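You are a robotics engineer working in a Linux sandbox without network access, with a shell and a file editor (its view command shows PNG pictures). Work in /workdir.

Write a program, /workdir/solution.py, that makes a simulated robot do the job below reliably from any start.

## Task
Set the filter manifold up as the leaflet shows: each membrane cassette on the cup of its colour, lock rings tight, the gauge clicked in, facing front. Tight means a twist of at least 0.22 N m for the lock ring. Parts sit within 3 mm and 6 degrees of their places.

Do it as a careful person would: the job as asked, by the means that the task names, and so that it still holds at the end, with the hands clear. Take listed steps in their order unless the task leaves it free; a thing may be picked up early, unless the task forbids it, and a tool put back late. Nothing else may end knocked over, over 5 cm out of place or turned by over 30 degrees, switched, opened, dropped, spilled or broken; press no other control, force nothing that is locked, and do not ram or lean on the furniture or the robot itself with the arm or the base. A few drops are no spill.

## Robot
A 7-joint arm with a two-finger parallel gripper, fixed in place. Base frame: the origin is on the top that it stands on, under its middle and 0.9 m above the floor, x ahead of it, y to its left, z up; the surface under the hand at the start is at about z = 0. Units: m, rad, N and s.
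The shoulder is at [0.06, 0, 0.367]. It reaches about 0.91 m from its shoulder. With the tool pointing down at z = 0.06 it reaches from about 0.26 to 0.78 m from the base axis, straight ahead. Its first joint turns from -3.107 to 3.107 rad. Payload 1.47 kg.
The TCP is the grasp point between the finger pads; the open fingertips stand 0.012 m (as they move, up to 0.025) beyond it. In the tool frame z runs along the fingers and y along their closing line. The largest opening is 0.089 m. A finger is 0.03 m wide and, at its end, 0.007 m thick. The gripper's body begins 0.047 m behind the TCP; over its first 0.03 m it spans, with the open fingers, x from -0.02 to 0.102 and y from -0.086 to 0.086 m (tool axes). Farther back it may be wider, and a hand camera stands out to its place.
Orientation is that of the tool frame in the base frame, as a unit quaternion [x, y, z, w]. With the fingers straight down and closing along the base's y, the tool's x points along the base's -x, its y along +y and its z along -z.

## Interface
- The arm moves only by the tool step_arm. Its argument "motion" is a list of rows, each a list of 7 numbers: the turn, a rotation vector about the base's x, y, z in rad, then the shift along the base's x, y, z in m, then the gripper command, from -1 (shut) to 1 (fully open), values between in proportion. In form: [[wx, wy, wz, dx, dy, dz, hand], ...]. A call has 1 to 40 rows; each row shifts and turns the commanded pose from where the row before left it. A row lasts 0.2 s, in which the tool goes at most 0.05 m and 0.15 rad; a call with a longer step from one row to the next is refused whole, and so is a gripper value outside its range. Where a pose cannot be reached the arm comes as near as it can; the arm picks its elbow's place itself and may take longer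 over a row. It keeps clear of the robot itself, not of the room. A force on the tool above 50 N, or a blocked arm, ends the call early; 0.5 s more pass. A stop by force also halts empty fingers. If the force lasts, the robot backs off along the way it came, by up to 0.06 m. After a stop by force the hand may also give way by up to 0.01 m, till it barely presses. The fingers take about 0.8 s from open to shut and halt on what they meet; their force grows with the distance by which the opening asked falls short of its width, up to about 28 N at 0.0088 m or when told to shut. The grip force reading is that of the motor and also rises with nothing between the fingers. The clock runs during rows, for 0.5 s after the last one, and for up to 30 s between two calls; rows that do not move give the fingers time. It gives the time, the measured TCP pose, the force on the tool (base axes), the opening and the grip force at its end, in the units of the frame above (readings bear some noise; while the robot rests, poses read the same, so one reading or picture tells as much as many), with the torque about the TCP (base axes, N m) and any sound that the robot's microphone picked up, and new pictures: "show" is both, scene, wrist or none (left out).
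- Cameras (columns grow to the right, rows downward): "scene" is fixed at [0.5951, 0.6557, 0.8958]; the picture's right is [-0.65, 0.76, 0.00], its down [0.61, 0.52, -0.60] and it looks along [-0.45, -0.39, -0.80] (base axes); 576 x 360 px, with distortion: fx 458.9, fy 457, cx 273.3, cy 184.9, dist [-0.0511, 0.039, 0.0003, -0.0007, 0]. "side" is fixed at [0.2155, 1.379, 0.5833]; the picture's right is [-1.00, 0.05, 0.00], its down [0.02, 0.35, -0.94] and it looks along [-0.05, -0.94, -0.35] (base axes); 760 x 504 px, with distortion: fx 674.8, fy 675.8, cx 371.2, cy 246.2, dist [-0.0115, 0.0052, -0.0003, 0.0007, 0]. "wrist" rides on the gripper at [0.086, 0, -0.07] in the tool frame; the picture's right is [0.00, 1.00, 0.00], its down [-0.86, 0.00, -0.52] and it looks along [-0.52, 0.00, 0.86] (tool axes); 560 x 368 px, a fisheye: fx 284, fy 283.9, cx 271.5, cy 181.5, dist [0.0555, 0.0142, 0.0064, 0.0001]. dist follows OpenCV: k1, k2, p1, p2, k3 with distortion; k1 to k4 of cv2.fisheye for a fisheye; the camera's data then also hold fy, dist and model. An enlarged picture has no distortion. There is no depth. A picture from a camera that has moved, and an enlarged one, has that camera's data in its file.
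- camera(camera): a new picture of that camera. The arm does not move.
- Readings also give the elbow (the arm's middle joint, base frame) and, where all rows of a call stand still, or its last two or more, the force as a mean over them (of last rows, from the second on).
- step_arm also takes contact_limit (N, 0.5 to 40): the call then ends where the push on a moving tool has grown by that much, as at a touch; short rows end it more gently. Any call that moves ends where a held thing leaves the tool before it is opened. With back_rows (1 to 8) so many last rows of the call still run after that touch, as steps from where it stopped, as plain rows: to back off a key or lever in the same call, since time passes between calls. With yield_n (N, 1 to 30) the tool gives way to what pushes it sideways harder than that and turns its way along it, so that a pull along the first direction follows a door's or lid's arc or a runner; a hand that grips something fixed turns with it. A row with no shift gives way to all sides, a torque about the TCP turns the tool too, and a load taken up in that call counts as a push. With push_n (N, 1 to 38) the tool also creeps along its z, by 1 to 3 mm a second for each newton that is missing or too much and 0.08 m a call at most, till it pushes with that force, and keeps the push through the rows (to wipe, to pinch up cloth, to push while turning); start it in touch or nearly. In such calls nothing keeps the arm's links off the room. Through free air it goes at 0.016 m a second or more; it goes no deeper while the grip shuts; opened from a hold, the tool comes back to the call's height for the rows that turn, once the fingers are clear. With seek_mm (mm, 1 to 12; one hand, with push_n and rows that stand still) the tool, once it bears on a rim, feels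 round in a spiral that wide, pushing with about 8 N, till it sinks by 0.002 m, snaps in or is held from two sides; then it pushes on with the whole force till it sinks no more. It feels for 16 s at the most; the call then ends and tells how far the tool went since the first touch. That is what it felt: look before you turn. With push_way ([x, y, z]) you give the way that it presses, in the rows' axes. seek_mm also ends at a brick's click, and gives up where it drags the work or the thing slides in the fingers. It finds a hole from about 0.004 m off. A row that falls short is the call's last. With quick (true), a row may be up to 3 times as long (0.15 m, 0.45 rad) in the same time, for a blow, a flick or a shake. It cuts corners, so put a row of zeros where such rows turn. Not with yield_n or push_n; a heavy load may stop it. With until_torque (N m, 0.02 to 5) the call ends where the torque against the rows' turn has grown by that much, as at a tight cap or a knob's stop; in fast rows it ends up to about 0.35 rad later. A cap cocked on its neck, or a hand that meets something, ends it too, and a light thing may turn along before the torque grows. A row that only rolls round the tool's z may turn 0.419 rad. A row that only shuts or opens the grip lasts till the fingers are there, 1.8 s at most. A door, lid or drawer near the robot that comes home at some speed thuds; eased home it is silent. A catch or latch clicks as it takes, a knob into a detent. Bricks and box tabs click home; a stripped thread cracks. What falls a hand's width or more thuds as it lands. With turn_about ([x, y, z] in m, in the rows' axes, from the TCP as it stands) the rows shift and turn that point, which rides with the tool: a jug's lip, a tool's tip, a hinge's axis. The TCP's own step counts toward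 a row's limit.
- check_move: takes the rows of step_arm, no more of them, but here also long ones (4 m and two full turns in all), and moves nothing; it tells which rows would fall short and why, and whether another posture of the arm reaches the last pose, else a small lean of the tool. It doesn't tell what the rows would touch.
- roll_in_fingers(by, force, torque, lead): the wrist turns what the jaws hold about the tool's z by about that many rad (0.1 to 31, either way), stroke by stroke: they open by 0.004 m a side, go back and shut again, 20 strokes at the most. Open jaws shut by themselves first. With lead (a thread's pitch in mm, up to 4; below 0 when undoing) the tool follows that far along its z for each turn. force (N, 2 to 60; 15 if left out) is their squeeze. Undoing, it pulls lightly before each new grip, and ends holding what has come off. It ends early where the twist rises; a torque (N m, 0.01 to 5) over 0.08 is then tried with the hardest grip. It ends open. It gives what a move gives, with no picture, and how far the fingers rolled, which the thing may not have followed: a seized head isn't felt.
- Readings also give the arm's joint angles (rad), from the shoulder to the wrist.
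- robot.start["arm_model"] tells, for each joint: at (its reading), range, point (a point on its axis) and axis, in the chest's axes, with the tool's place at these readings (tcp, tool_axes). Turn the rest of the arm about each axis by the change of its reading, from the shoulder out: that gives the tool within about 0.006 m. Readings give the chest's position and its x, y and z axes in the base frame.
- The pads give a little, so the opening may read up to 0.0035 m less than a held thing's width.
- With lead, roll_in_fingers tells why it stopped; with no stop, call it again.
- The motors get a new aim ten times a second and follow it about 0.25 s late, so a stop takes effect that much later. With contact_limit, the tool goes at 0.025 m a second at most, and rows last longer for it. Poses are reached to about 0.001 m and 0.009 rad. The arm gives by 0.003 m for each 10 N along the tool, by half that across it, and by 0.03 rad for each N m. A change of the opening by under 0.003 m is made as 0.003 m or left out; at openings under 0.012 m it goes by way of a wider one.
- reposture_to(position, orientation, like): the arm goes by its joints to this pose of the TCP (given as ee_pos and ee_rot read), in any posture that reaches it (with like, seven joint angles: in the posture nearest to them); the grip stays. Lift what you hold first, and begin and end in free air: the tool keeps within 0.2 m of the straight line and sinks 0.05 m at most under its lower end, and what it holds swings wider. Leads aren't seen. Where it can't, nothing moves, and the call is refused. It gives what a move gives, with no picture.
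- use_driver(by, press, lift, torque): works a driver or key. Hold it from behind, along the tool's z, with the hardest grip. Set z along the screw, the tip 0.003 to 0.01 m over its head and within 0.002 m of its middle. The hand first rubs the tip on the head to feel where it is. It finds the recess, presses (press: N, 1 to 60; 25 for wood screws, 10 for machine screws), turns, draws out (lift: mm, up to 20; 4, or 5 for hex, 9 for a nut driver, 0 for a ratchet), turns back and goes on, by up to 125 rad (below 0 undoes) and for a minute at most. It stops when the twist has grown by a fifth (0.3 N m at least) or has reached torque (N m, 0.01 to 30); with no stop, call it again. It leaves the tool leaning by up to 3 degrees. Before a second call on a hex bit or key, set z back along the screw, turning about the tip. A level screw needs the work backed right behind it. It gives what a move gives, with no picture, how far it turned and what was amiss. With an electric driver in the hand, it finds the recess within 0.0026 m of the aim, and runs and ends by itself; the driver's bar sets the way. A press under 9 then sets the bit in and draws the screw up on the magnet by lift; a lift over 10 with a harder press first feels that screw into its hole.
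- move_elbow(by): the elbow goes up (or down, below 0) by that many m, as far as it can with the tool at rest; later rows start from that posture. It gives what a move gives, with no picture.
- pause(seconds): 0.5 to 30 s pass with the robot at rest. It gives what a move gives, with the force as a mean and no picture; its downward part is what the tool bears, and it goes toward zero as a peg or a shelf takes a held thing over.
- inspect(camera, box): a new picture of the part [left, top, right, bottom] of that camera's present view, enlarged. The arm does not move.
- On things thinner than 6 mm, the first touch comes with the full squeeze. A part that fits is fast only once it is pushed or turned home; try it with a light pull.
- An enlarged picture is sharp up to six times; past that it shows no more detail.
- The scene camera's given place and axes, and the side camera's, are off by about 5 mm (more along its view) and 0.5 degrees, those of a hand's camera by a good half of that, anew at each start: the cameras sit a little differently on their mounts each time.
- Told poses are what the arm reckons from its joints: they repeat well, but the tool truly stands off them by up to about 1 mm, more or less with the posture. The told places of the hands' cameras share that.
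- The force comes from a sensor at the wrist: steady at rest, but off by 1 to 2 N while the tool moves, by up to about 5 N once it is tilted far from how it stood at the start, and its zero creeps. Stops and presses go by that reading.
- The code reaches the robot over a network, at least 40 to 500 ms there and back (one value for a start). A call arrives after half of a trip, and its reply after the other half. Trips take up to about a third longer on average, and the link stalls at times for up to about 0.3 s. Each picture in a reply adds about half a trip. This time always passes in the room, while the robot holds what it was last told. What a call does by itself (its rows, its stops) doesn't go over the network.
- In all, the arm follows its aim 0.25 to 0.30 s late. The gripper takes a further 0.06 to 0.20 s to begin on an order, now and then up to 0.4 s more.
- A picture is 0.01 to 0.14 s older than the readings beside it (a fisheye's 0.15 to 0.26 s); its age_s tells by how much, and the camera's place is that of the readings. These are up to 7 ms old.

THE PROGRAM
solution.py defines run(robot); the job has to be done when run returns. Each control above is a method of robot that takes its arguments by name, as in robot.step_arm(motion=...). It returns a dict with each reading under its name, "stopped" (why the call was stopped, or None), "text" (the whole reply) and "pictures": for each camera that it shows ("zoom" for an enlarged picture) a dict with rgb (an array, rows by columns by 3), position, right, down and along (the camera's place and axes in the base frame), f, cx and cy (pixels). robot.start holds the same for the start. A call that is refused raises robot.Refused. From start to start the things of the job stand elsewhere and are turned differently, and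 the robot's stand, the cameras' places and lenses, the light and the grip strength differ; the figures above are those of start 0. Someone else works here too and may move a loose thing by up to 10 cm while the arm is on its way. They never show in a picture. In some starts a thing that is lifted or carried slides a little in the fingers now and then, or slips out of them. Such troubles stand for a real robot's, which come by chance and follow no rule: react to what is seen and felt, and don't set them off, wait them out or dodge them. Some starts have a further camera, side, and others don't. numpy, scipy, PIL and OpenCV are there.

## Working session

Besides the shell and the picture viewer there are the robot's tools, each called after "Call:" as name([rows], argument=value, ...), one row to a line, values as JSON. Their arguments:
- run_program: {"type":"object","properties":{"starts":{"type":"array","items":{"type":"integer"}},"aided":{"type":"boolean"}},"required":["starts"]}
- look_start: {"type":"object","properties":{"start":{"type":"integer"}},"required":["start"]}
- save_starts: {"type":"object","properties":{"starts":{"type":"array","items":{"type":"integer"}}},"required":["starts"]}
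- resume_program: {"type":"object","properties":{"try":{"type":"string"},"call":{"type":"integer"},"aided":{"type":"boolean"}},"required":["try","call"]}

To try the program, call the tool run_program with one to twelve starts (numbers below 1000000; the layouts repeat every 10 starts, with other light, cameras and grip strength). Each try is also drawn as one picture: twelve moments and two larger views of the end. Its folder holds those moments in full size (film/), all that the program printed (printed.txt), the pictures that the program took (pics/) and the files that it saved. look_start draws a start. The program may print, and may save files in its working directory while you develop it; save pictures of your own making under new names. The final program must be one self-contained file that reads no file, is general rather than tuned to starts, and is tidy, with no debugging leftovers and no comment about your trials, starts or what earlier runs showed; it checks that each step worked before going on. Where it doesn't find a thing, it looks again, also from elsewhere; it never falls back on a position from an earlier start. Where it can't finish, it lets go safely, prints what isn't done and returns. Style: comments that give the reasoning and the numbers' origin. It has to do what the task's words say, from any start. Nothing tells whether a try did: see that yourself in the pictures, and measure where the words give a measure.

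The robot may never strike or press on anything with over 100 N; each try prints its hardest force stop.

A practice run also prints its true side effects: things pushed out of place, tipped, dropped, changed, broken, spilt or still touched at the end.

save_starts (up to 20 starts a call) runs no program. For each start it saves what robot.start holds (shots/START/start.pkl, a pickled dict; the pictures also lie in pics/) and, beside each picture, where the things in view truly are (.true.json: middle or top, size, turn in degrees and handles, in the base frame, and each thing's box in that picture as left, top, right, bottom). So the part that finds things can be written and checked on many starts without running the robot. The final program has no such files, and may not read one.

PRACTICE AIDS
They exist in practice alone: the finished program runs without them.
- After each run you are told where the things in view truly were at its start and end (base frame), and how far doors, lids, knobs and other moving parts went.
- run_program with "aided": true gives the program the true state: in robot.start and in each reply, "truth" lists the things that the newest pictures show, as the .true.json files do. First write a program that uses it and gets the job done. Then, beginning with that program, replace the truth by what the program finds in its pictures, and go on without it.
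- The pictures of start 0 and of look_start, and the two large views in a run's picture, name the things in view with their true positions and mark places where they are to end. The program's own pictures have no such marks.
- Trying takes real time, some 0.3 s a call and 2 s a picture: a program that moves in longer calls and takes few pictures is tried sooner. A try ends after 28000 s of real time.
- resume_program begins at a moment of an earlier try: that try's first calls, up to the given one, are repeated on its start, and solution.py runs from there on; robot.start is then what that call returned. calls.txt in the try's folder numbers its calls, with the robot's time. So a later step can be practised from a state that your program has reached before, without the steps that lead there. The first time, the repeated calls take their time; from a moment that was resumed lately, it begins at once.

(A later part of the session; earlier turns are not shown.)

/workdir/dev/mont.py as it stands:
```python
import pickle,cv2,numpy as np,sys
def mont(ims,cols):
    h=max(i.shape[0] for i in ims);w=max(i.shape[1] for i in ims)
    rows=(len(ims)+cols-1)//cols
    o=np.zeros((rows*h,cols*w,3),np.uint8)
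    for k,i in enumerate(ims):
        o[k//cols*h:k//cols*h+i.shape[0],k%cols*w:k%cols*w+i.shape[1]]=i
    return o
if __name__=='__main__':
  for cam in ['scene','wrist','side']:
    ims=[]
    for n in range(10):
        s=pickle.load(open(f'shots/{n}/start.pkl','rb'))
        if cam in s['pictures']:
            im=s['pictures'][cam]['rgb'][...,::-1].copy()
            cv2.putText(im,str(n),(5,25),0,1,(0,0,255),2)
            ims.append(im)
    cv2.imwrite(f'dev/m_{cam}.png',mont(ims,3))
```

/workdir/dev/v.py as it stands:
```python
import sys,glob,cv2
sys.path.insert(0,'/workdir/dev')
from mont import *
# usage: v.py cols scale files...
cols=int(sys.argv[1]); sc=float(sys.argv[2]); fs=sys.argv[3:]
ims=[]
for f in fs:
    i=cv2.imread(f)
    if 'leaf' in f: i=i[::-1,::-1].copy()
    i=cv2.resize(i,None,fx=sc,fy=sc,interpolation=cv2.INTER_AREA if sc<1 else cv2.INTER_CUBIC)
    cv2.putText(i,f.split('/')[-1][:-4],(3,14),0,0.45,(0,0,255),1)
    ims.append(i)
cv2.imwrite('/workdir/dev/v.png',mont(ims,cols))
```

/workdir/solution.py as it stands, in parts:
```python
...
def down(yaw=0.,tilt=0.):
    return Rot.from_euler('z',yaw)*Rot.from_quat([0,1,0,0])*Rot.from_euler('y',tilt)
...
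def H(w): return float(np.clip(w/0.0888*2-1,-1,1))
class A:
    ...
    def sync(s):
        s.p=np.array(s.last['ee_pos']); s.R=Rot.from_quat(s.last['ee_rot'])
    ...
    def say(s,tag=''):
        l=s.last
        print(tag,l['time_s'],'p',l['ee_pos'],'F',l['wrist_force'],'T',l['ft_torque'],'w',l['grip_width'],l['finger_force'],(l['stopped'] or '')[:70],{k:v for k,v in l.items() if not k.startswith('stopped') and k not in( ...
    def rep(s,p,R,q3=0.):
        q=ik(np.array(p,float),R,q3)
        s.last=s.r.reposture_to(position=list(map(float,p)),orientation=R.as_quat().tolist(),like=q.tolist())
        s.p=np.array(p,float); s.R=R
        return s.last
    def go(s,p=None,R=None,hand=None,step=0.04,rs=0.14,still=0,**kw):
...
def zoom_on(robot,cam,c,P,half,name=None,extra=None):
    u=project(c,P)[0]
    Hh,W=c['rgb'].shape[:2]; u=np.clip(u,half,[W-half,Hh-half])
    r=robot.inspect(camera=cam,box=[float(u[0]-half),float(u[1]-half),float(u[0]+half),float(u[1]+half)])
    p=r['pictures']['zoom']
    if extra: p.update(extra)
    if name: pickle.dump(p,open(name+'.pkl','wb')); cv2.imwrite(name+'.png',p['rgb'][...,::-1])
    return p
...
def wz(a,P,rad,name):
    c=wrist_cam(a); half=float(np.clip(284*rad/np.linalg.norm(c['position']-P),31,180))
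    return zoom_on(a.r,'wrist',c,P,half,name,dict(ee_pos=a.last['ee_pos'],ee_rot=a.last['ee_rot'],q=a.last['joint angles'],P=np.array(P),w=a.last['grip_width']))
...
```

```bash
cd /workdir
python3 - <<'E'
s=open('solution.py').read()
s=s[:s.index("    tot=0")]+'''
    def yaw(): 
        r=robot.camera(camera='wrist'); print([(t['name'][-4:],t['yaw'],t['foot_top_z'][0]) for t in r['truth'] if np.hypot(*(np.array(t['centre'][:2])-cup))<.008])
    for lim in (.25,.35,.45):
        y0=Rot.from_quat(a.last['ee_rot'])
        a.last=robot.step_arm(motion=[[0,0,-.05,0,0,0,-1]]*20,until_torque=lim); a.sync(); a.say(lim); print((a.R*y0.inv()).as_rotvec()); yaw()
        a.go(hand=H(.06)); a.go([*cup,.1152],down(np.pi+1.0)); a.go(hand=-1,still=2); a.say('regrip')
    a.go(hand=H(.06)); a.go([*cup,.22])
    G=[.1251,-.3575]; port=np.array([.3239,-.0573])
    a.rep([*G,.2],down(np.radians(-106+180))); a.go([*G,.1],hand=H(.04)); a.go([*G,.068],step=.01,still=1); a.go(hand=-1); a.say('grip')
    a.go([*G,.1],step=.01); a.go([*G,.17]); a.say('lift'); wz(a,a.pos+[0,0,-.02],.05,'g_held')
    a.rep([*port,.17],down(np.radians(-85+180))); a.go([*port,.113],still=2); a.say('above'); wz(a,a.pos+[0,0,-.03],.05,'g_above')
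    zoom_on(robot,'side',S,[*port,.08],40,'g_s0')
    for lim in (4,8,12,16):
        a.go([*port,.088],step=.002,contact_limit=lim); a.say(lim)
        r=robot.camera(camera='side'); print([t for t in r['truth'] if 'gauge' in t['name']])
    a.go(a.p+[0,0,.004],step=.001,contact_limit=4); a.say('pull')
    zoom_on(robot,'side',S,[*port,.08],40,'g_s1')
    a.go(hand=H(.04)); a.go([*port,.2]); zoom_on(robot,'side',S,[*port,.08],40,'g_s2')
'''
open('solution.py','w').write(s)
E
```

```text
(no output)
```

Call:
resume_program(try="014_start3", call=135, aided=true)

```text
start 3: the program ran to its end; ended at 288 s after 46 calls; force stops 0; side effects: none; picture: runs/016_start3/film.png
truly, at the start (base frame, m): filter manifold middle [0.309, 0.091, 0.038], turned -85.0 degrees; filter support middle [0.175, -0.184, 0.023], turned -106.0 degrees; blue membrane cassette middle [0.148, 0.362, 0.006], turned -110.0 degrees; filter funnel middle [0.273, 0.3, 0.038], turned -94.0 degrees; filter support middle [0.158, -0.241, 0.023], turned -106.0 degrees; yellow membrane cassette middle [0.051, 0.405, 0.006], turned -100.0 degrees; filter funnel middle [0.373, 0.315, 0.038], turned -105.0 degrees; filter support middle [0.141, -0.299, 0.023], turned -106.0 degrees; red membrane cassette middle [0.171, 0.256, 0.006], turned -65.0 degrees; filter funnel middle [0.267, 0.452, 0.038], turned -69.0 degrees; lock ring middle [0.333, -0.139, 0.016], turned -94.0 degrees; lock ring middle [0.294, -0.222, 0.016], turned -102.0 degrees; lock ring middle [0.267, -0.332, 0.016], turned -61.0 degrees; vacuum gauge middle [0.124, -0.356, 0.04], turned -106.0 degrees; filter manifold leaflet middle [0.541, 0.046, 0.133], turned -76.0 degrees; stem holder middle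 [0.149, -0.27, 0.01], turned -106.0 degrees
truly, at the end (base frame, m): filter manifold middle [0.309, 0.091, 0.038], turned -85.0 degrees; filter support middle [0.175, -0.184, 0.023], turned -106.0 degrees; blue membrane cassette middle [0.31, 0.08, 0.084], turned 179.0 degrees; filter funnel middle [0.31, 0.08, 0.121], turned -145.0 degrees; filter support middle [0.158, -0.241, 0.023], turned -106.0 degrees; yellow membrane cassette middle [0.051, 0.405, 0.006], turned -100.0 degrees; filter funnel middle [0.373, 0.315, 0.038], turned -105.0 degrees; red membrane cassette middle [0.171, 0.256, 0.006], turned -65.0 degrees; filter funnel middle [0.353, 0.281, 0.017], turned -101.0 degrees; lock ring middle [0.334, -0.14, 0.016], turned -94.0 degrees; lock ring middle [0.294, -0.222, 0.016], turned -102.0 degrees; lock ring middle [0.31, 0.081, 0.084], turned -15.0 degrees; vacuum gauge middle [0.213, -0.011, 0.01], turned -96.0 degrees; filter manifold leaflet middle [0.541, 0.046, 0.133], turned -76.0 degrees; stem holder middle [0.149, -0.27, 0.01], turned -106.0 degrees
35 245.5 p [0.3109, 0.0815, 0.1156] F [-0.8, 0.1, 1.1] T [-0.07, 0.0, -0.08] w 0.0512 27.2 stopped in row 4: the torque grew by the amount asked; the commanded p {}
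[-0.0018  0.0036 -0.1548]
[('ette', -180.0, 0.079), ('nnel', -141.0, 0.084), ('ring', -8.0, 0.069)]
regrip 250.3 p [0.311, 0.0815, 0.1159] F [-2.6, 1.8, 0.7] T [-0.01, -0.08, -0.04] w 0.0521 27.3  {'mean force': [-2.03, 1.51, 0.87]}
0.45 253.3 p [0.3111, 0.0815, 0.1155] F [-1.2, 1.9, 0.2] T [0.06, 0.03, -0.27] w 0.0508 25.9 stopped in row 8: the torque grew by the amount asked; the commanded p {}
[-0.0033 -0.0034 -0.2955]
[('ette', 178.0, 0.079), ('nnel', -145.0, 0.084), ('ring', -15.0, 0.069)]
regrip 258.0 p [0.3103, 0.0808, 0.1155] F [-2.3, 1.9, 0.9] T [-0.02, -0.09, 0.02] w 0.0515 27.9  {'mean force': [-1.71, 1.57, 1.02]}
grip 268.0 p [0.1246, -0.3576, 0.0685] F [0.0, 0.3, 0.3] T [-0.06, -0.04, 0.01] w 0.0201 28.3  {'mean force': [0.04, 0.2, 0.2]}
lift 270.9 p [0.1252, -0.357, 0.17] F [0.0, -0.2, -0.5] T [0.0, -0.02, 0.0] w 0.0201 27.7  {}
above 275.1 p [0.3238, -0.0575, 0.1144] F [-0.8, 0.0, 3.2] T [-0.03, -0.05, 0.01] w 0.0201 28.0  {'mean force': [-0.14, -0.12, 1.81]}
4 276.9 p [0.3237, -0.0574, 0.1144] F [-0.8, 0.2, 0.5] T [-0.04, -0.04, 0.01] w 0.0201 28.3 stopped in row 2: the force on the tool changed by as much as was aske {}
[{'name': 'vacuum gauge', 'centre': [0.323, -0.057, 0.086], 'size': [0.04, 0.02, 0.063], 'yaw': -85.0, 'tilt': 0, 'foot_top_z': [0.054, 0.117]}]
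8 278.5 p [0.3242, -0.0576, 0.1144] F [-0.1, -0.1, -1.1] T [-0.02, -0.03, 0.0] w 0.0201 27.8 stopped in row 3: the force on the tool changed by as much as was aske {}
[{'name': 'vacuum gauge', 'centre': [0.324, -0.057, 0.086], 'size': [0.04, 0.02, 0.063], 'yaw': -85.0, 'tilt': 0, 'foot_top_z': [0.054, 0.117]}]
12 280.4 p [0.3239, -0.0575, 0.1144] F [-0.5, 0.1, 0.4] T [-0.02, -0.01, 0.01] w 0.0201 28.0 stopped in row 4: the force on the tool changed by as much as was aske {}
[{'name': 'vacuum gauge', 'centre': [0.324, -0.057, 0.086], 'size': [0.04, 0.02, 0.063], 'yaw': -85.0, 'tilt': 0, 'foot_top_z': [0.054, 0.117]}]
16 282.4 p [0.3243, -0.0576, 0.1144] F [0.0, -0.3, -0.6] T [0.03, -0.01, -0.01] w 0.0201 27.4 stopped in row 5: the force on the tool changed by as much as was aske {}
[{'name': 'vacuum gauge', 'centre': [0.324, -0.057, 0.086], 'size': [0.04, 0.02, 0.063], 'yaw': -85.0, 'tilt': 0, 'foot_top_z': [0.054, 0.117]}]
pull 284.5 p [0.324, -0.0575, 0.1179] F [0.1, -0.4, -0.9] T [0.03, -0.01, 0.01] w 0.0201 28.1  {}
```

```bash
cd /workdir; d=runs/016_start3; head -5 $d/printed.txt | cut -c1-200;  python3 dev/v.py 4 0.7 $d/g_{held,above,s0,s2}.png; tail -24 $d/calls.txt | head -9
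```

```text
regrip 235.2 p [0.3105, 0.0807, 0.1159] F [0.4, -0.1, 0.7] T [0.02, 0.23, 0.02] w 0.0521 27.6  {'mean force': [-0.16, 0.45, 0.67]}
0.25 238.3 p [0.3103, 0.0807, 0.1158] F [-1.5, 1.0, 0.2] T [-0.08, -0.03, -0.11] w 0.0521 27.8 stopped in row 7: the torque grew by the amount asked; the commanded p {}
[ 0.0012 -0.0031 -0.2434]
[('ette', -178.0, 0.079), ('nnel', -139.0, 0.084), ('ring', -3.0, 0.069)]
regrip 243.3 p [0.3107, 0.0814, 0.1158] F [-4.1, 1.1, 4.4] T [-0.06, -0.16, -0.02] w 0.0515 27.7  {'mean force': [-2.76, 1.24, 2.76]}
158 263.4 s reposture_to
159 264.8 s step_arm
160 266.6 s step_arm
161 268.0 s step_arm
162 269.5 s step_arm
163 270.9 s step_arm
164 271.1 s inspect
165 273.5 s reposture_to
166 275.1 s step_arm
```

View /workdir/dev/v.png

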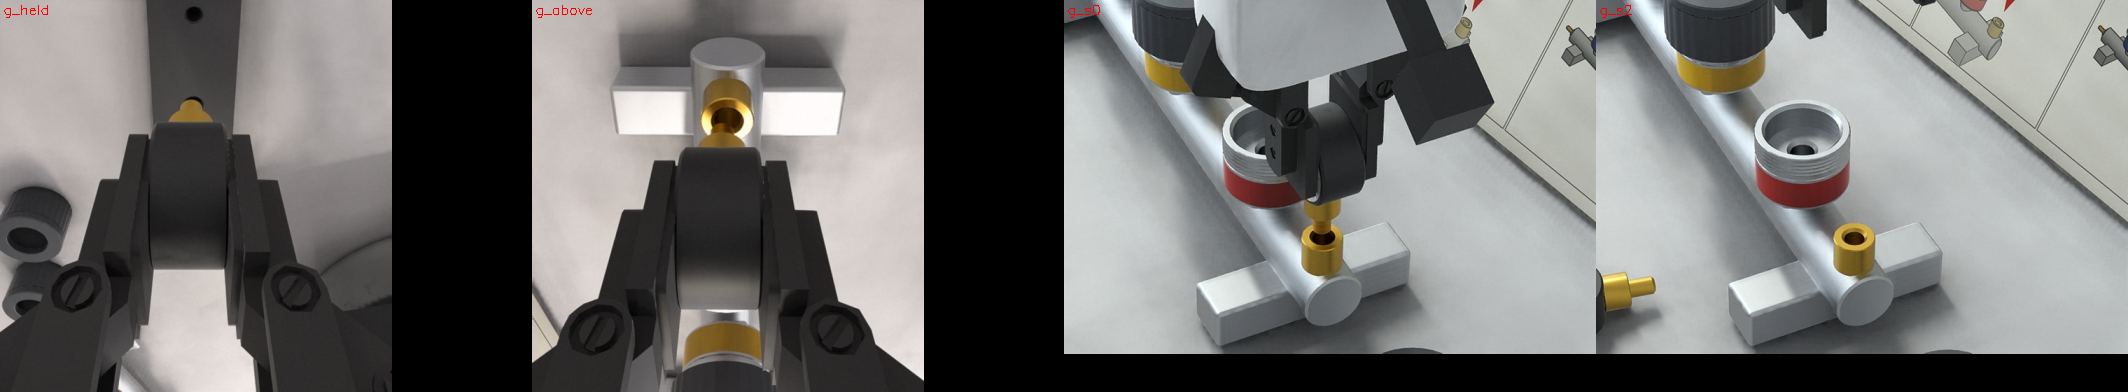

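```bash
cd /workdir; python3 - <<'E'
s=open('solution.py').read()
s=s[:s.index("    a.go(hand=H(.06)); a.go([*cup,.1152]")]+'''
    port=np.array([.3239,-.0573]); C=robot.camera(camera='scene')['pictures']['scene']
    def tr(): r=robot.camera(camera='side'); print([(t['centre'],t['yaw'],t['tilt'],t['foot_top_z']) for t in r['truth'] if 'gauge' in t['name']])
    a.go([*port,.12]); a.go([*port,.113],step=.001,still=3); a.say('a'); tr()
    zoom_on(robot,'side',S,[*port,.06],20,'g_s0'); zoom_on(robot,'scene',C,[*port,.06],20,'g_c0')
    for z in (.111,.109,.107,.105,.103,.101,.099,.097,.095,.093,.091):
        a.go([*port,z],step=.001,still=2); a.say(z); tr()
        if a.last['wrist_force'][2]>32: break
    zoom_on(robot,'side',S,[*port,.06],20,'g_s1');zoom_on(robot,'scene',C,[*port,.06],20,'g_c1')
'''
open('solution.py','w').write(s)
E
```

```text
(no output)
```

Call:
resume_program(try="016_start3", call=165, aided=true)

```text
start 3: the program ran to its end; ended at 303 s after 32 calls; force stops 0; side effects: pm gauge is still touched; picture: runs/017_start3/film.png
truly, at the start (base frame, m): filter manifold middle [0.309, 0.091, 0.038], turned -85.0 degrees; filter support middle [0.175, -0.184, 0.023], turned -106.0 degrees; blue membrane cassette middle [0.148, 0.362, 0.006], turned -110.0 degrees; filter funnel middle [0.273, 0.3, 0.038], turned -94.0 degrees; filter support middle [0.158, -0.241, 0.023], turned -106.0 degrees; yellow membrane cassette middle [0.051, 0.405, 0.006], turned -100.0 degrees; filter funnel middle [0.373, 0.315, 0.038], turned -105.0 degrees; filter support middle [0.141, -0.299, 0.023], turned -106.0 degrees; red membrane cassette middle [0.171, 0.256, 0.006], turned -65.0 degrees; filter funnel middle [0.267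, 0.452, 0.038], turned -69.0 degrees; lock ring middle [0.333, -0.139, 0.016], turned -94.0 degrees; lock ring middle [0.294, -0.222, 0.016], turned -102.0 degrees; lock ring middle [0.267, -0.332, 0.016], turned -61.0 degrees; vacuum gauge middle [0.124, -0.356, 0.04], turned -106.0 degrees; filter manifold leaflet middle [0.541, 0.046, 0.133], turned -76.0 degrees; stem holder middle [0.149, -0.27, 0.01], turned -106.0 degrees
truly, at the end (base frame, m): filter manifold middle [0.309, 0.091, 0.038], turned -85.0 degrees; filter support middle [0.175, -0.184, 0.023], turned -106.0 degrees; blue membrane cassette middle [0.31, 0.08, 0.084], turned 179.0 degrees; filter funnel middle [0.31, 0.08, 0.121], turned -145.0 degrees; filter support middle [0.158, -0.241, 0.023], turned -106.0 degrees; yellow membrane cassette middle [0.051, 0.405, 0.006], turned -100.0 degrees; filter funnel middle [0.373, 0.315, 0.038], turned -105.0 degrees; red membrane cassette middle [0.171, 0.256, 0.006], turned -65.0 degrees; filter funnel middle [0.353, 0.281, 0.017], turned -101.0 degrees; lock ring middle [0.333, -0.139, 0.016], turned -94.0 degrees; lock ring middle [0.294, -0.222, 0.016], turned -102.0 degrees; lock ring middle [0.31, 0.081, 0.084], turned -15.0 degrees; vacuum gauge middle [0.325, -0.058, 0.086], turned -85.0 degrees; filter manifold leaflet middle [0.541, 0.046, 0.133], turned -76.0 degrees; stem holder middle [0.149, -0.27, 0.01], turned -106.0 degrees
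a 278.6 p [0.3242, -0.0574, 0.1144] F [0.4, -0.2, 2.4] T [0.01, 0.06, 0.0] w 0.0201 28.0  {'mean force': [0.1, -0.09, 2.32]}
[([0.324, -0.057, 0.086], -85.0, 0, [0.054, 0.117])]
0.111 281.6 p [0.3244, -0.0575, 0.1144] F [-2.5, 0.5, 9.4] T [0.03, 0.2, 0.01] w 0.0201 27.7  {'mean force': [-2.48, 0.42, 9.46]}
[([0.324, -0.057, 0.086], -85.0, 0, [0.054, 0.117])]
0.109 283.7 p [0.3247, -0.0576, 0.1144] F [-4.6, 0.9, 15.4] T [0.06, 0.29, 0.01] w 0.0201 27.6  {'mean force': [-4.55, 0.82, 15.65]}
[([0.324, -0.057, 0.086], -85.0, 0, [0.054, 0.117])]
0.107 285.8 p [0.3248, -0.0577, 0.1145] F [-5.1, 0.7, 20.6] T [0.05, 0.35, 0.02] w 0.0201 28.2  {'mean force': [-5.13, 0.56, 20.59]}
[([0.324, -0.057, 0.086], -85.0, 0, [0.054, 0.117])]
0.105 287.9 p [0.3253, -0.0578, 0.1144] F [-6.7, 1.0, 26.5] T [0.1, 0.45, 0.02] w 0.0201 28.2  {'mean force': [-6.77, 0.92, 26.49]}
[([0.324, -0.057, 0.086], -85.0, 1, [0.054, 0.117])]
0.103 290.0 p [0.3257, -0.0578, 0.1135] F [-8.0, 1.5, 30.4] T [0.04, 0.52, 0.02] w 0.0201 28.0  {'mean force': [-8.28, 1.35, 30.52]}
[([0.325, -0.057, 0.086], -85.0, 1, [0.054, 0.117])]
0.101 291.9 p [0.3254, -0.0583, 0.1118] F [-7.6, 0.1, 30.0] T [0.04, 0.36, 0.01] w 0.0201 28.0  {'mean force': [-7.79, 0.09, 30.32]}
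[([0.325, -0.057, 0.086], -85.0, 1, [0.054, 0.117])]
0.099 294.0 p [0.3256, -0.0588, 0.109] F [-7.8, -1.0, 29.5] T [-0.15, 0.35, 0.01] w 0.0201 27.5  {'mean force': [-7.83, -0.77, 30.06]}
[([0.325, -0.058, 0.086], -85.0, 2, [0.053, 0.118])]
0.097 296.1 p [0.3257, -0.0588, 0.1077] F [-8.1, -0.7, 30.1] T [-0.1, 0.35, 0.02] w 0.0201 28.0  {'mean force': [-8.22, -0.76, 30.34]}
[([0.325, -0.058, 0.086], -85.0, 2, [0.053, 0.118])]
0.095 298.2 p [0.3256, -0.0586, 0.105] F [-7.0, 0.5, 30.1] T [-0.07, 0.33, 0.0] w 0.0201 27.5  {'mean force': [-7.21, 0.37, 30.34]}
[([0.325, -0.058, 0.086], -85.0, 2, [0.053, 0.118])]
0.093 300.3 p [0.3256, -0.0587, 0.1031] F [-7.1, 0.2, 30.3] T [0.0, 0.32, 0.01] w 0.0201 27.7  {'mean force': [-7.2, 0.23, 30.17]}
[([0.325, -0.058, 0.086], -85.0, 2, [0.053, 0.118])]
0.091 302.4 p [0.3256, -0.059, 0.1] F [-6.7, 0.5, 29.0] T [-0.09, 0.19, 0.01] w 0.0195 28.4  {'mean force': [-7.01, 0.34, 29.48]}
[([0.325, -0.058, 0.086], -85.0, 2, [0.053, 0.118])]
```

```bash
cd /workdir; ls; cat dev/lib1.py; ls runs; ls runs/017_start3
```

```text
dev
pics
runs
shots
solution.py
start0
import numpy as np, cv2, json, pickle
from scipy.spatial.transform import Rotation as Rot
np.set_printoptions(precision=4,suppress=True,linewidth=200)
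def down(yaw=0.,tilt=0.):
    return Rot.from_euler('z',yaw)*Rot.from_quat([0,1,0,0])*Rot.from_euler('y',tilt)
OFF=np.array([[0.06,0,0.367],[0,0,0],[0,0,.293],[.0525,0,0],[-.0775,0,.3425],[0,0,0],[-.076,0,.097]])
LO=np.array([-3.05,-2.02,-3.05,-0.05,-3.05,-1.65,-3.05]);HI=np.array([3.05,2.05,3.05,3.15,3.05,3.1,3.05])
def fk(q):
    R=np.eye(3);p=np.zeros(3);P=[];A=[]
    for i in range(7):
        p=p+R@OFF[i]; ax=np.array([0,0,1.]) if i%2==0 else np.array([0,1.,0])
        P.append(p);A.append(R@ax); R=R@Rot.from_rotvec(ax*q[i]).as_matrix()
    return p+R@[0,0,.1498],R@np.diag([-1,-1,1.]),np.array(P),np.array(A)
def ik(p,R,q3=0.):
    az=np.arctan2(p[1],p[0]-.06); x=R.as_matrix()[:,0]
    q=np.array([az,0.3,q3,2.0,0,0.8,(az-np.arctan2(x[1],x[0])+np.pi)%(2*np.pi)-np.pi])
    for _ in range(60):
        t,M,P,A=fk(q); e=np.r_[p-t,(R*Rot.from_matrix(M).inv()).as_rotvec()*.3]
        J=np.r_[np.cross(A,t-P).T,A.T*.3]; J[:,2]=0
        q=q+np.clip(J.T@np.linalg.solve(J@J.T+1e-4*np.eye(6),e),-.3,.3)
    q[6]=(q[6]+np.pi)%(2*np.pi)-np.pi
    return q
def H(w): return float(np.clip(w/0.0888*2-1,-1,1))
class A:
    def __init__(s,robot):
        s.r=robot; s.last=robot.start; s.hand=H(s.last['grip_width']) if s.last['finger_force']<5 else -1.
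        s.sync()
    def sync(s):
        s.p=np.array(s.last['ee_pos']); s.R=Rot.from_quat(s.last['ee_rot'])
    @property
    def pos(s): return np.array(s.last['ee_pos'])
    def say(s,tag=''):
        l=s.last
        print(tag,l['time_s'],'p',l['ee_pos'],'F',l['wrist_force'],'T',l['ft_torque'],'w',l['grip_width'],l['finger_force'],(l['stopped'] or '')[:70],{k:v for k,v in l.items() if not k.startswith('stopped') and k not in('time_s','ee_pos','ee_rot','wrist_force','ft_torque','grip_width','finger_force','stopped','text','truth','pictures','joint angles','elbow','chest position','chest axes',"joints allow a turn about the tool's z of")})
    def rep(s,p,R,q3=0.):
        q=ik(np.array(p,float),R,q3)
        s.last=s.r.reposture_to(position=list(map(float,p)),orientation=R.as_quat().tolist(),like=q.tolist())
        s.p=np.array(p,float); s.R=R
        return s.last
    def go(s,p=None,R=None,hand=None,step=0.04,rs=0.14,still=0,**kw):
        p=s.p if p is None else np.array(p,float); R=s.R if R is None else R
        if hand is not None: s.hand=hand
        w=(R*s.R.inv()).as_rotvec(); d=p-s.p
        n=int(max(1,np.ceil(np.linalg.norm(d)/step),np.ceil(np.linalg.norm(w)/rs)))
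        rows=[[*(w/n),*(d/n),s.hand]]*n+[[0,0,0,0,0,0,s.hand]]*still
        s.p=p; s.R=R
        while rows:
            s.last=s.r.step_arm(motion=[list(map(float,x)) for x in rows[:40]],**kw); rows=rows[40:]
            if s.last['stopped']: s.sync(); break
        return s.last
def project(c,P):
    P=np.atleast_2d(P)-c['position']
    x=P@c['right'];y=P@c['down'];z=P@c['along']
    if c.get('model')=='fisheye':
        r=np.hypot(x,y);t=np.arctan2(r,z);k=c['dist']
        td=t*(1+k[0]*t**2+k[1]*t**4+k[2]*t**6+k[3]*t**8); s=td/np.maximum(r,1e-9)
        return np.c_[c['f']*x*s+c['cx'],c['fy']*y*s+c['cy']]
    x=x/z;y=y/z
    if c.get('model')=='radial':
        k=c['dist'];r2=x*x+y*y;f=1+k[0]*r2+k[1]*r2*r2+k[4]*r2**3
        x,y=x*f+2*k[2]*x*y+k[3]*(r2+2*x*x),y*f+k[2]*(r2+2*y*y)+2*k[3]*x*y
    return np.c_[c['f']*x+c['cx'],c.get('fy',c['f'])*y+c['cy']]
def zoom_on(robot,cam,c,P,half,name=None,extra=None):
    u=project(c,P)[0]
    Hh,W=c['rgb'].shape[:2]; u=np.clip(u,half,[W-half,Hh-half])
    r=robot.inspect(camera=cam,box=[float(u[0]-half),float(u[1]-half),float(u[0]+half),float(u[1]+half)])
    p=r['pictures']['zoom']
    if extra: p.update(extra)
    if name: pickle.dump(p,open(name+'.pkl','wb')); cv2.imwrite(name+'.png',p['rgb'][...,::-1])
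    return p
def wrist_cam(a):
    c=dict(a.r.start['pictures']['wrist']) if 'wrist' in a.r.start['pictures'] else a.wc
    M=Rot.from_quat(a.last['ee_rot']).as_matrix()
    c.update(position=a.pos+M@[.086,0,-.07],right=M[:,1],down=M@[-.8557,0,-.5175],along=M@[-.5175,0,.8557])
    return c
def wz(a,P,rad,name):
    c=wrist_cam(a); half=float(np.clip(284*rad/np.linalg.norm(c['position']-P),31,180))
    return zoom_on(a.r,'wrist',c,P,half,name,dict(ee_pos=a.last['ee_pos'],ee_rot=a.last['ee_rot'],q=a.last['joint angles'],P=np.array(P),w=a.last['grip_width']))
def tip(w): 
    dy=.035465-(.0889-w)/2; return .012+np.sqrt(.055**2-dy**2)-.04204
def az(P): return np.arctan2(P[1],P[0]-.06)
002_start7
003_start7
004_start2
005_start0
006_start0
007_start3
008_start3
009_start3
010_start3
011_start3
012_start3
013_start3
014_start3
015_start3
016_start3
017_start3
calls.txt
film
film.png
g_c0.pkl
g_c0.png
g_c1.pkl
g_c1.png
g_s0.pkl
g_s0.png
g_s1.pkl
g_s1.png
pics
printed.txt
solution.py
```

```bash
cd /workdir; tail -n 80 solution.py; cat dev/v.py; cat runs/017_start3/printed.txt | tail -n 60
```

```text
    return q
def H(w): return float(np.clip(w/0.0888*2-1,-1,1))
class A:
    def __init__(s,robot):
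        s.r=robot; s.last=robot.start; s.hand=H(s.last['grip_width']) if s.last['finger_force']<5 else -1.
        s.sync()
    def sync(s):
        s.p=np.array(s.last['ee_pos']); s.R=Rot.from_quat(s.last['ee_rot'])
    @property
    def pos(s): return np.array(s.last['ee_pos'])
    def say(s,tag=''):
        l=s.last
        print(tag,l['time_s'],'p',l['ee_pos'],'F',l['wrist_force'],'T',l['ft_torque'],'w',l['grip_width'],l['finger_force'],(l['stopped'] or '')[:70],{k:v for k,v in l.items() if not k.startswith('stopped') and k not in('time_s','ee_pos','ee_rot','wrist_force','ft_torque','grip_width','finger_force','stopped','text','truth','pictures','joint angles','elbow','chest position','chest axes',"joints allow a turn about the tool's z of")})
    def rep(s,p,R,q3=0.):
        q=ik(np.array(p,float),R,q3)
        s.last=s.r.reposture_to(position=list(map(float,p)),orientation=R.as_quat().tolist(),like=q.tolist())
        s.p=np.array(p,float); s.R=R
        return s.last
    def go(s,p=None,R=None,hand=None,step=0.04,rs=0.14,still=0,**kw):
        p=s.p if p is None else np.array(p,float); R=s.R if R is None else R
        if hand is not None: s.hand=hand
        w=(R*s.R.inv()).as_rotvec(); d=p-s.p
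        n=int(max(1,np.ceil(np.linalg.norm(d)/step),np.ceil(np.linalg.norm(w)/rs)))
        rows=[[*(w/n),*(d/n),s.hand]]*n+[[0,0,0,0,0,0,s.hand]]*still
        s.p=p; s.R=R
        while rows:
            s.last=s.r.step_arm(motion=[list(map(float,x)) for x in rows[:40]],**kw); rows=rows[40:]
            if s.last['stopped']: s.sync(); break
        return s.last
def project(c,P):
    P=np.atleast_2d(P)-c['position']
    x=P@c['right'];y=P@c['down'];z=P@c['along']
    if c.get('model')=='fisheye':
        r=np.hypot(x,y);t=np.arctan2(r,z);k=c['dist']
        td=t*(1+k[0]*t**2+k[1]*t**4+k[2]*t**6+k[3]*t**8); s=td/np.maximum(r,1e-9)
        return np.c_[c['f']*x*s+c['cx'],c['fy']*y*s+c['cy']]
    x=x/z;y=y/z
    if c.get('model')=='radial':
        k=c['dist'];r2=x*x+y*y;f=1+k[0]*r2+k[1]*r2*r2+k[4]*r2**3
        x,y=x*f+2*k[2]*x*y+k[3]*(r2+2*x*x),y*f+k[2]*(r2+2*y*y)+2*k[3]*x*y
    return np.c_[c['f']*x+c['cx'],c.get('fy',c['f'])*y+c['cy']]
def zoom_on(robot,cam,c,P,half,name=None,extra=None):
    u=project(c,P)[0]
    Hh,W=c['rgb'].shape[:2]; u=np.clip(u,half,[W-half,Hh-half])
    r=robot.inspect(camera=cam,box=[float(u[0]-half),float(u[1]-half),float(u[0]+half),float(u[1]+half)])
    p=r['pictures']['zoom']
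    if extra: p.update(extra)
    if name: pickle.dump(p,open(name+'.pkl','wb')); cv2.imwrite(name+'.png',p['rgb'][...,::-1])
    return p
def wrist_cam(a):
    c=dict(a.r.start['pictures']['wrist']) if 'wrist' in a.r.start['pictures'] else a.wc
    M=Rot.from_quat(a.last['ee_rot']).as_matrix()
    c.update(position=a.pos+M@[.086,0,-.07],right=M[:,1],down=M@[-.8557,0,-.5175],along=M@[-.5175,0,.8557])
    return c
def wz(a,P,rad,name):
    c=wrist_cam(a); half=float(np.clip(284*rad/np.linalg.norm(c['position']-P),31,180))
    return zoom_on(a.r,'wrist',c,P,half,name,dict(ee_pos=a.last['ee_pos'],ee_rot=a.last['ee_rot'],q=a.last['joint angles'],P=np.array(P),w=a.last['grip_width']))
def tip(w): 
    dy=.035465-(.0889-w)/2; return .012+np.sqrt(.055**2-dy**2)-.04204
def az(P): return np.arctan2(P[1],P[0]-.06)
def run(robot):
    a=A(robot); S=robot.camera(camera='side')['pictures']['side']; a.wc=robot.camera(camera='wrist')['pictures']['wrist']
    cup=np.array([.3114,.0809])
    def side(n,z=0.1): zoom_on(robot,'side',S,[*cup,z],50,n)
    def truth():
        r=robot.camera(camera='wrist'); print('   ',[(t['name'],t['centre'],t['yaw'],t['tilt'],t['foot_top_z']) for t in r['truth'] if 'ring' in t['name'] and np.hypot(*(np.array(t['centre'][:2])-cup))<.008])
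    def turn(ang,dz=0,n=None,**kw):
        n=n or int(np.ceil(abs(ang)/.14))
        a.last=robot.step_arm(motion=[[0,0,ang/n,0,0,dz/n,a.hand]]*n,**kw); a.sync()



    port=np.array([.3239,-.0573]); C=robot.camera(camera='scene')['pictures']['scene']
    def tr(): r=robot.camera(camera='side'); print([(t['centre'],t['yaw'],t['tilt'],t['foot_top_z']) for t in r['truth'] if 'gauge' in t['name']])
    a.go([*port,.12]); a.go([*port,.113],step=.001,still=3); a.say('a'); tr()
    zoom_on(robot,'side',S,[*port,.06],20,'g_s0'); zoom_on(robot,'scene',C,[*port,.06],20,'g_c0')
    for z in (.111,.109,.107,.105,.103,.101,.099,.097,.095,.093,.091):
        a.go([*port,z],step=.001,still=2); a.say(z); tr()
        if a.last['wrist_force'][2]>32: break
    zoom_on(robot,'side',S,[*port,.06],20,'g_s1');zoom_on(robot,'scene',C,[*port,.06],20,'g_c1')
import sys,glob,cv2
sys.path.insert(0,'/workdir/dev')
from mont import *
# usage: v.py cols scale files...
cols=int(sys.argv[1]); sc=float(sys.argv[2]); fs=sys.argv[3:]
ims=[]
for f in fs:
    i=cv2.imread(f)
    if 'leaf' in f: i=i[::-1,::-1].copy()
    i=cv2.resize(i,None,fx=sc,fy=sc,interpolation=cv2.INTER_AREA if sc<1 else cv2.INTER_CUBIC)
    cv2.putText(i,f.split('/')[-1][:-4],(3,14),0,0.45,(0,0,255),1)
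    ims.append(i)
cv2.imwrite('/workdir/dev/v.png',mont(ims,cols))
a 278.6 p [0.3242, -0.0574, 0.1144] F [0.4, -0.2, 2.4] T [0.01, 0.06, 0.0] w 0.0201 28.0  {'mean force': [0.1, -0.09, 2.32]}
[([0.324, -0.057, 0.086], -85.0, 0, [0.054, 0.117])]
0.111 281.6 p [0.3244, -0.0575, 0.1144] F [-2.5, 0.5, 9.4] T [0.03, 0.2, 0.01] w 0.0201 27.7  {'mean force': [-2.48, 0.42, 9.46]}
[([0.324, -0.057, 0.086], -85.0, 0, [0.054, 0.117])]
0.109 283.7 p [0.3247, -0.0576, 0.1144] F [-4.6, 0.9, 15.4] T [0.06, 0.29, 0.01] w 0.0201 27.6  {'mean force': [-4.55, 0.82, 15.65]}
[([0.324, -0.057, 0.086], -85.0, 0, [0.054, 0.117])]
0.107 285.8 p [0.3248, -0.0577, 0.1145] F [-5.1, 0.7, 20.6] T [0.05, 0.35, 0.02] w 0.0201 28.2  {'mean force': [-5.13, 0.56, 20.59]}
[([0.324, -0.057, 0.086], -85.0, 0, [0.054, 0.117])]
0.105 287.9 p [0.3253, -0.0578, 0.1144] F [-6.7, 1.0, 26.5] T [0.1, 0.45, 0.02] w 0.0201 28.2  {'mean force': [-6.77, 0.92, 26.49]}
[([0.324, -0.057, 0.086], -85.0, 1, [0.054, 0.117])]
0.103 290.0 p [0.3257, -0.0578, 0.1135] F [-8.0, 1.5, 30.4] T [0.04, 0.52, 0.02] w 0.0201 28.0  {'mean force': [-8.28, 1.35, 30.52]}
[([0.325, -0.057, 0.086], -85.0, 1, [0.054, 0.117])]
0.101 291.9 p [0.3254, -0.0583, 0.1118] F [-7.6, 0.1, 30.0] T [0.04, 0.36, 0.01] w 0.0201 28.0  {'mean force': [-7.79, 0.09, 30.32]}
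[([0.325, -0.057, 0.086], -85.0, 1, [0.054, 0.117])]
0.099 294.0 p [0.3256, -0.0588, 0.109] F [-7.8, -1.0, 29.5] T [-0.15, 0.35, 0.01] w 0.0201 27.5  {'mean force': [-7.83, -0.77, 30.06]}
[([0.325, -0.058, 0.086], -85.0, 2, [0.053, 0.118])]
0.097 296.1 p [0.3257, -0.0588, 0.1077] F [-8.1, -0.7, 30.1] T [-0.1, 0.35, 0.02] w 0.0201 28.0  {'mean force': [-8.22, -0.76, 30.34]}
[([0.325, -0.058, 0.086], -85.0, 2, [0.053, 0.118])]
0.095 298.2 p [0.3256, -0.0586, 0.105] F [-7.0, 0.5, 30.1] T [-0.07, 0.33, 0.0] w 0.0201 27.5  {'mean force': [-7.21, 0.37, 30.34]}
[([0.325, -0.058, 0.086], -85.0, 2, [0.053, 0.118])]
0.093 300.3 p [0.3256, -0.0587, 0.1031] F [-7.1, 0.2, 30.3] T [0.0, 0.32, 0.01] w 0.0201 27.7  {'mean force': [-7.2, 0.23, 30.17]}
[([0.325, -0.058, 0.086], -85.0, 2, [0.053, 0.118])]
0.091 302.4 p [0.3256, -0.059, 0.1] F [-6.7, 0.5, 29.0] T [-0.09, 0.19, 0.01] w 0.0195 28.4  {'mean force': [-7.01, 0.34, 29.48]}
[([0.325, -0.058, 0.086], -85.0, 2, [0.053, 0.118])]
```

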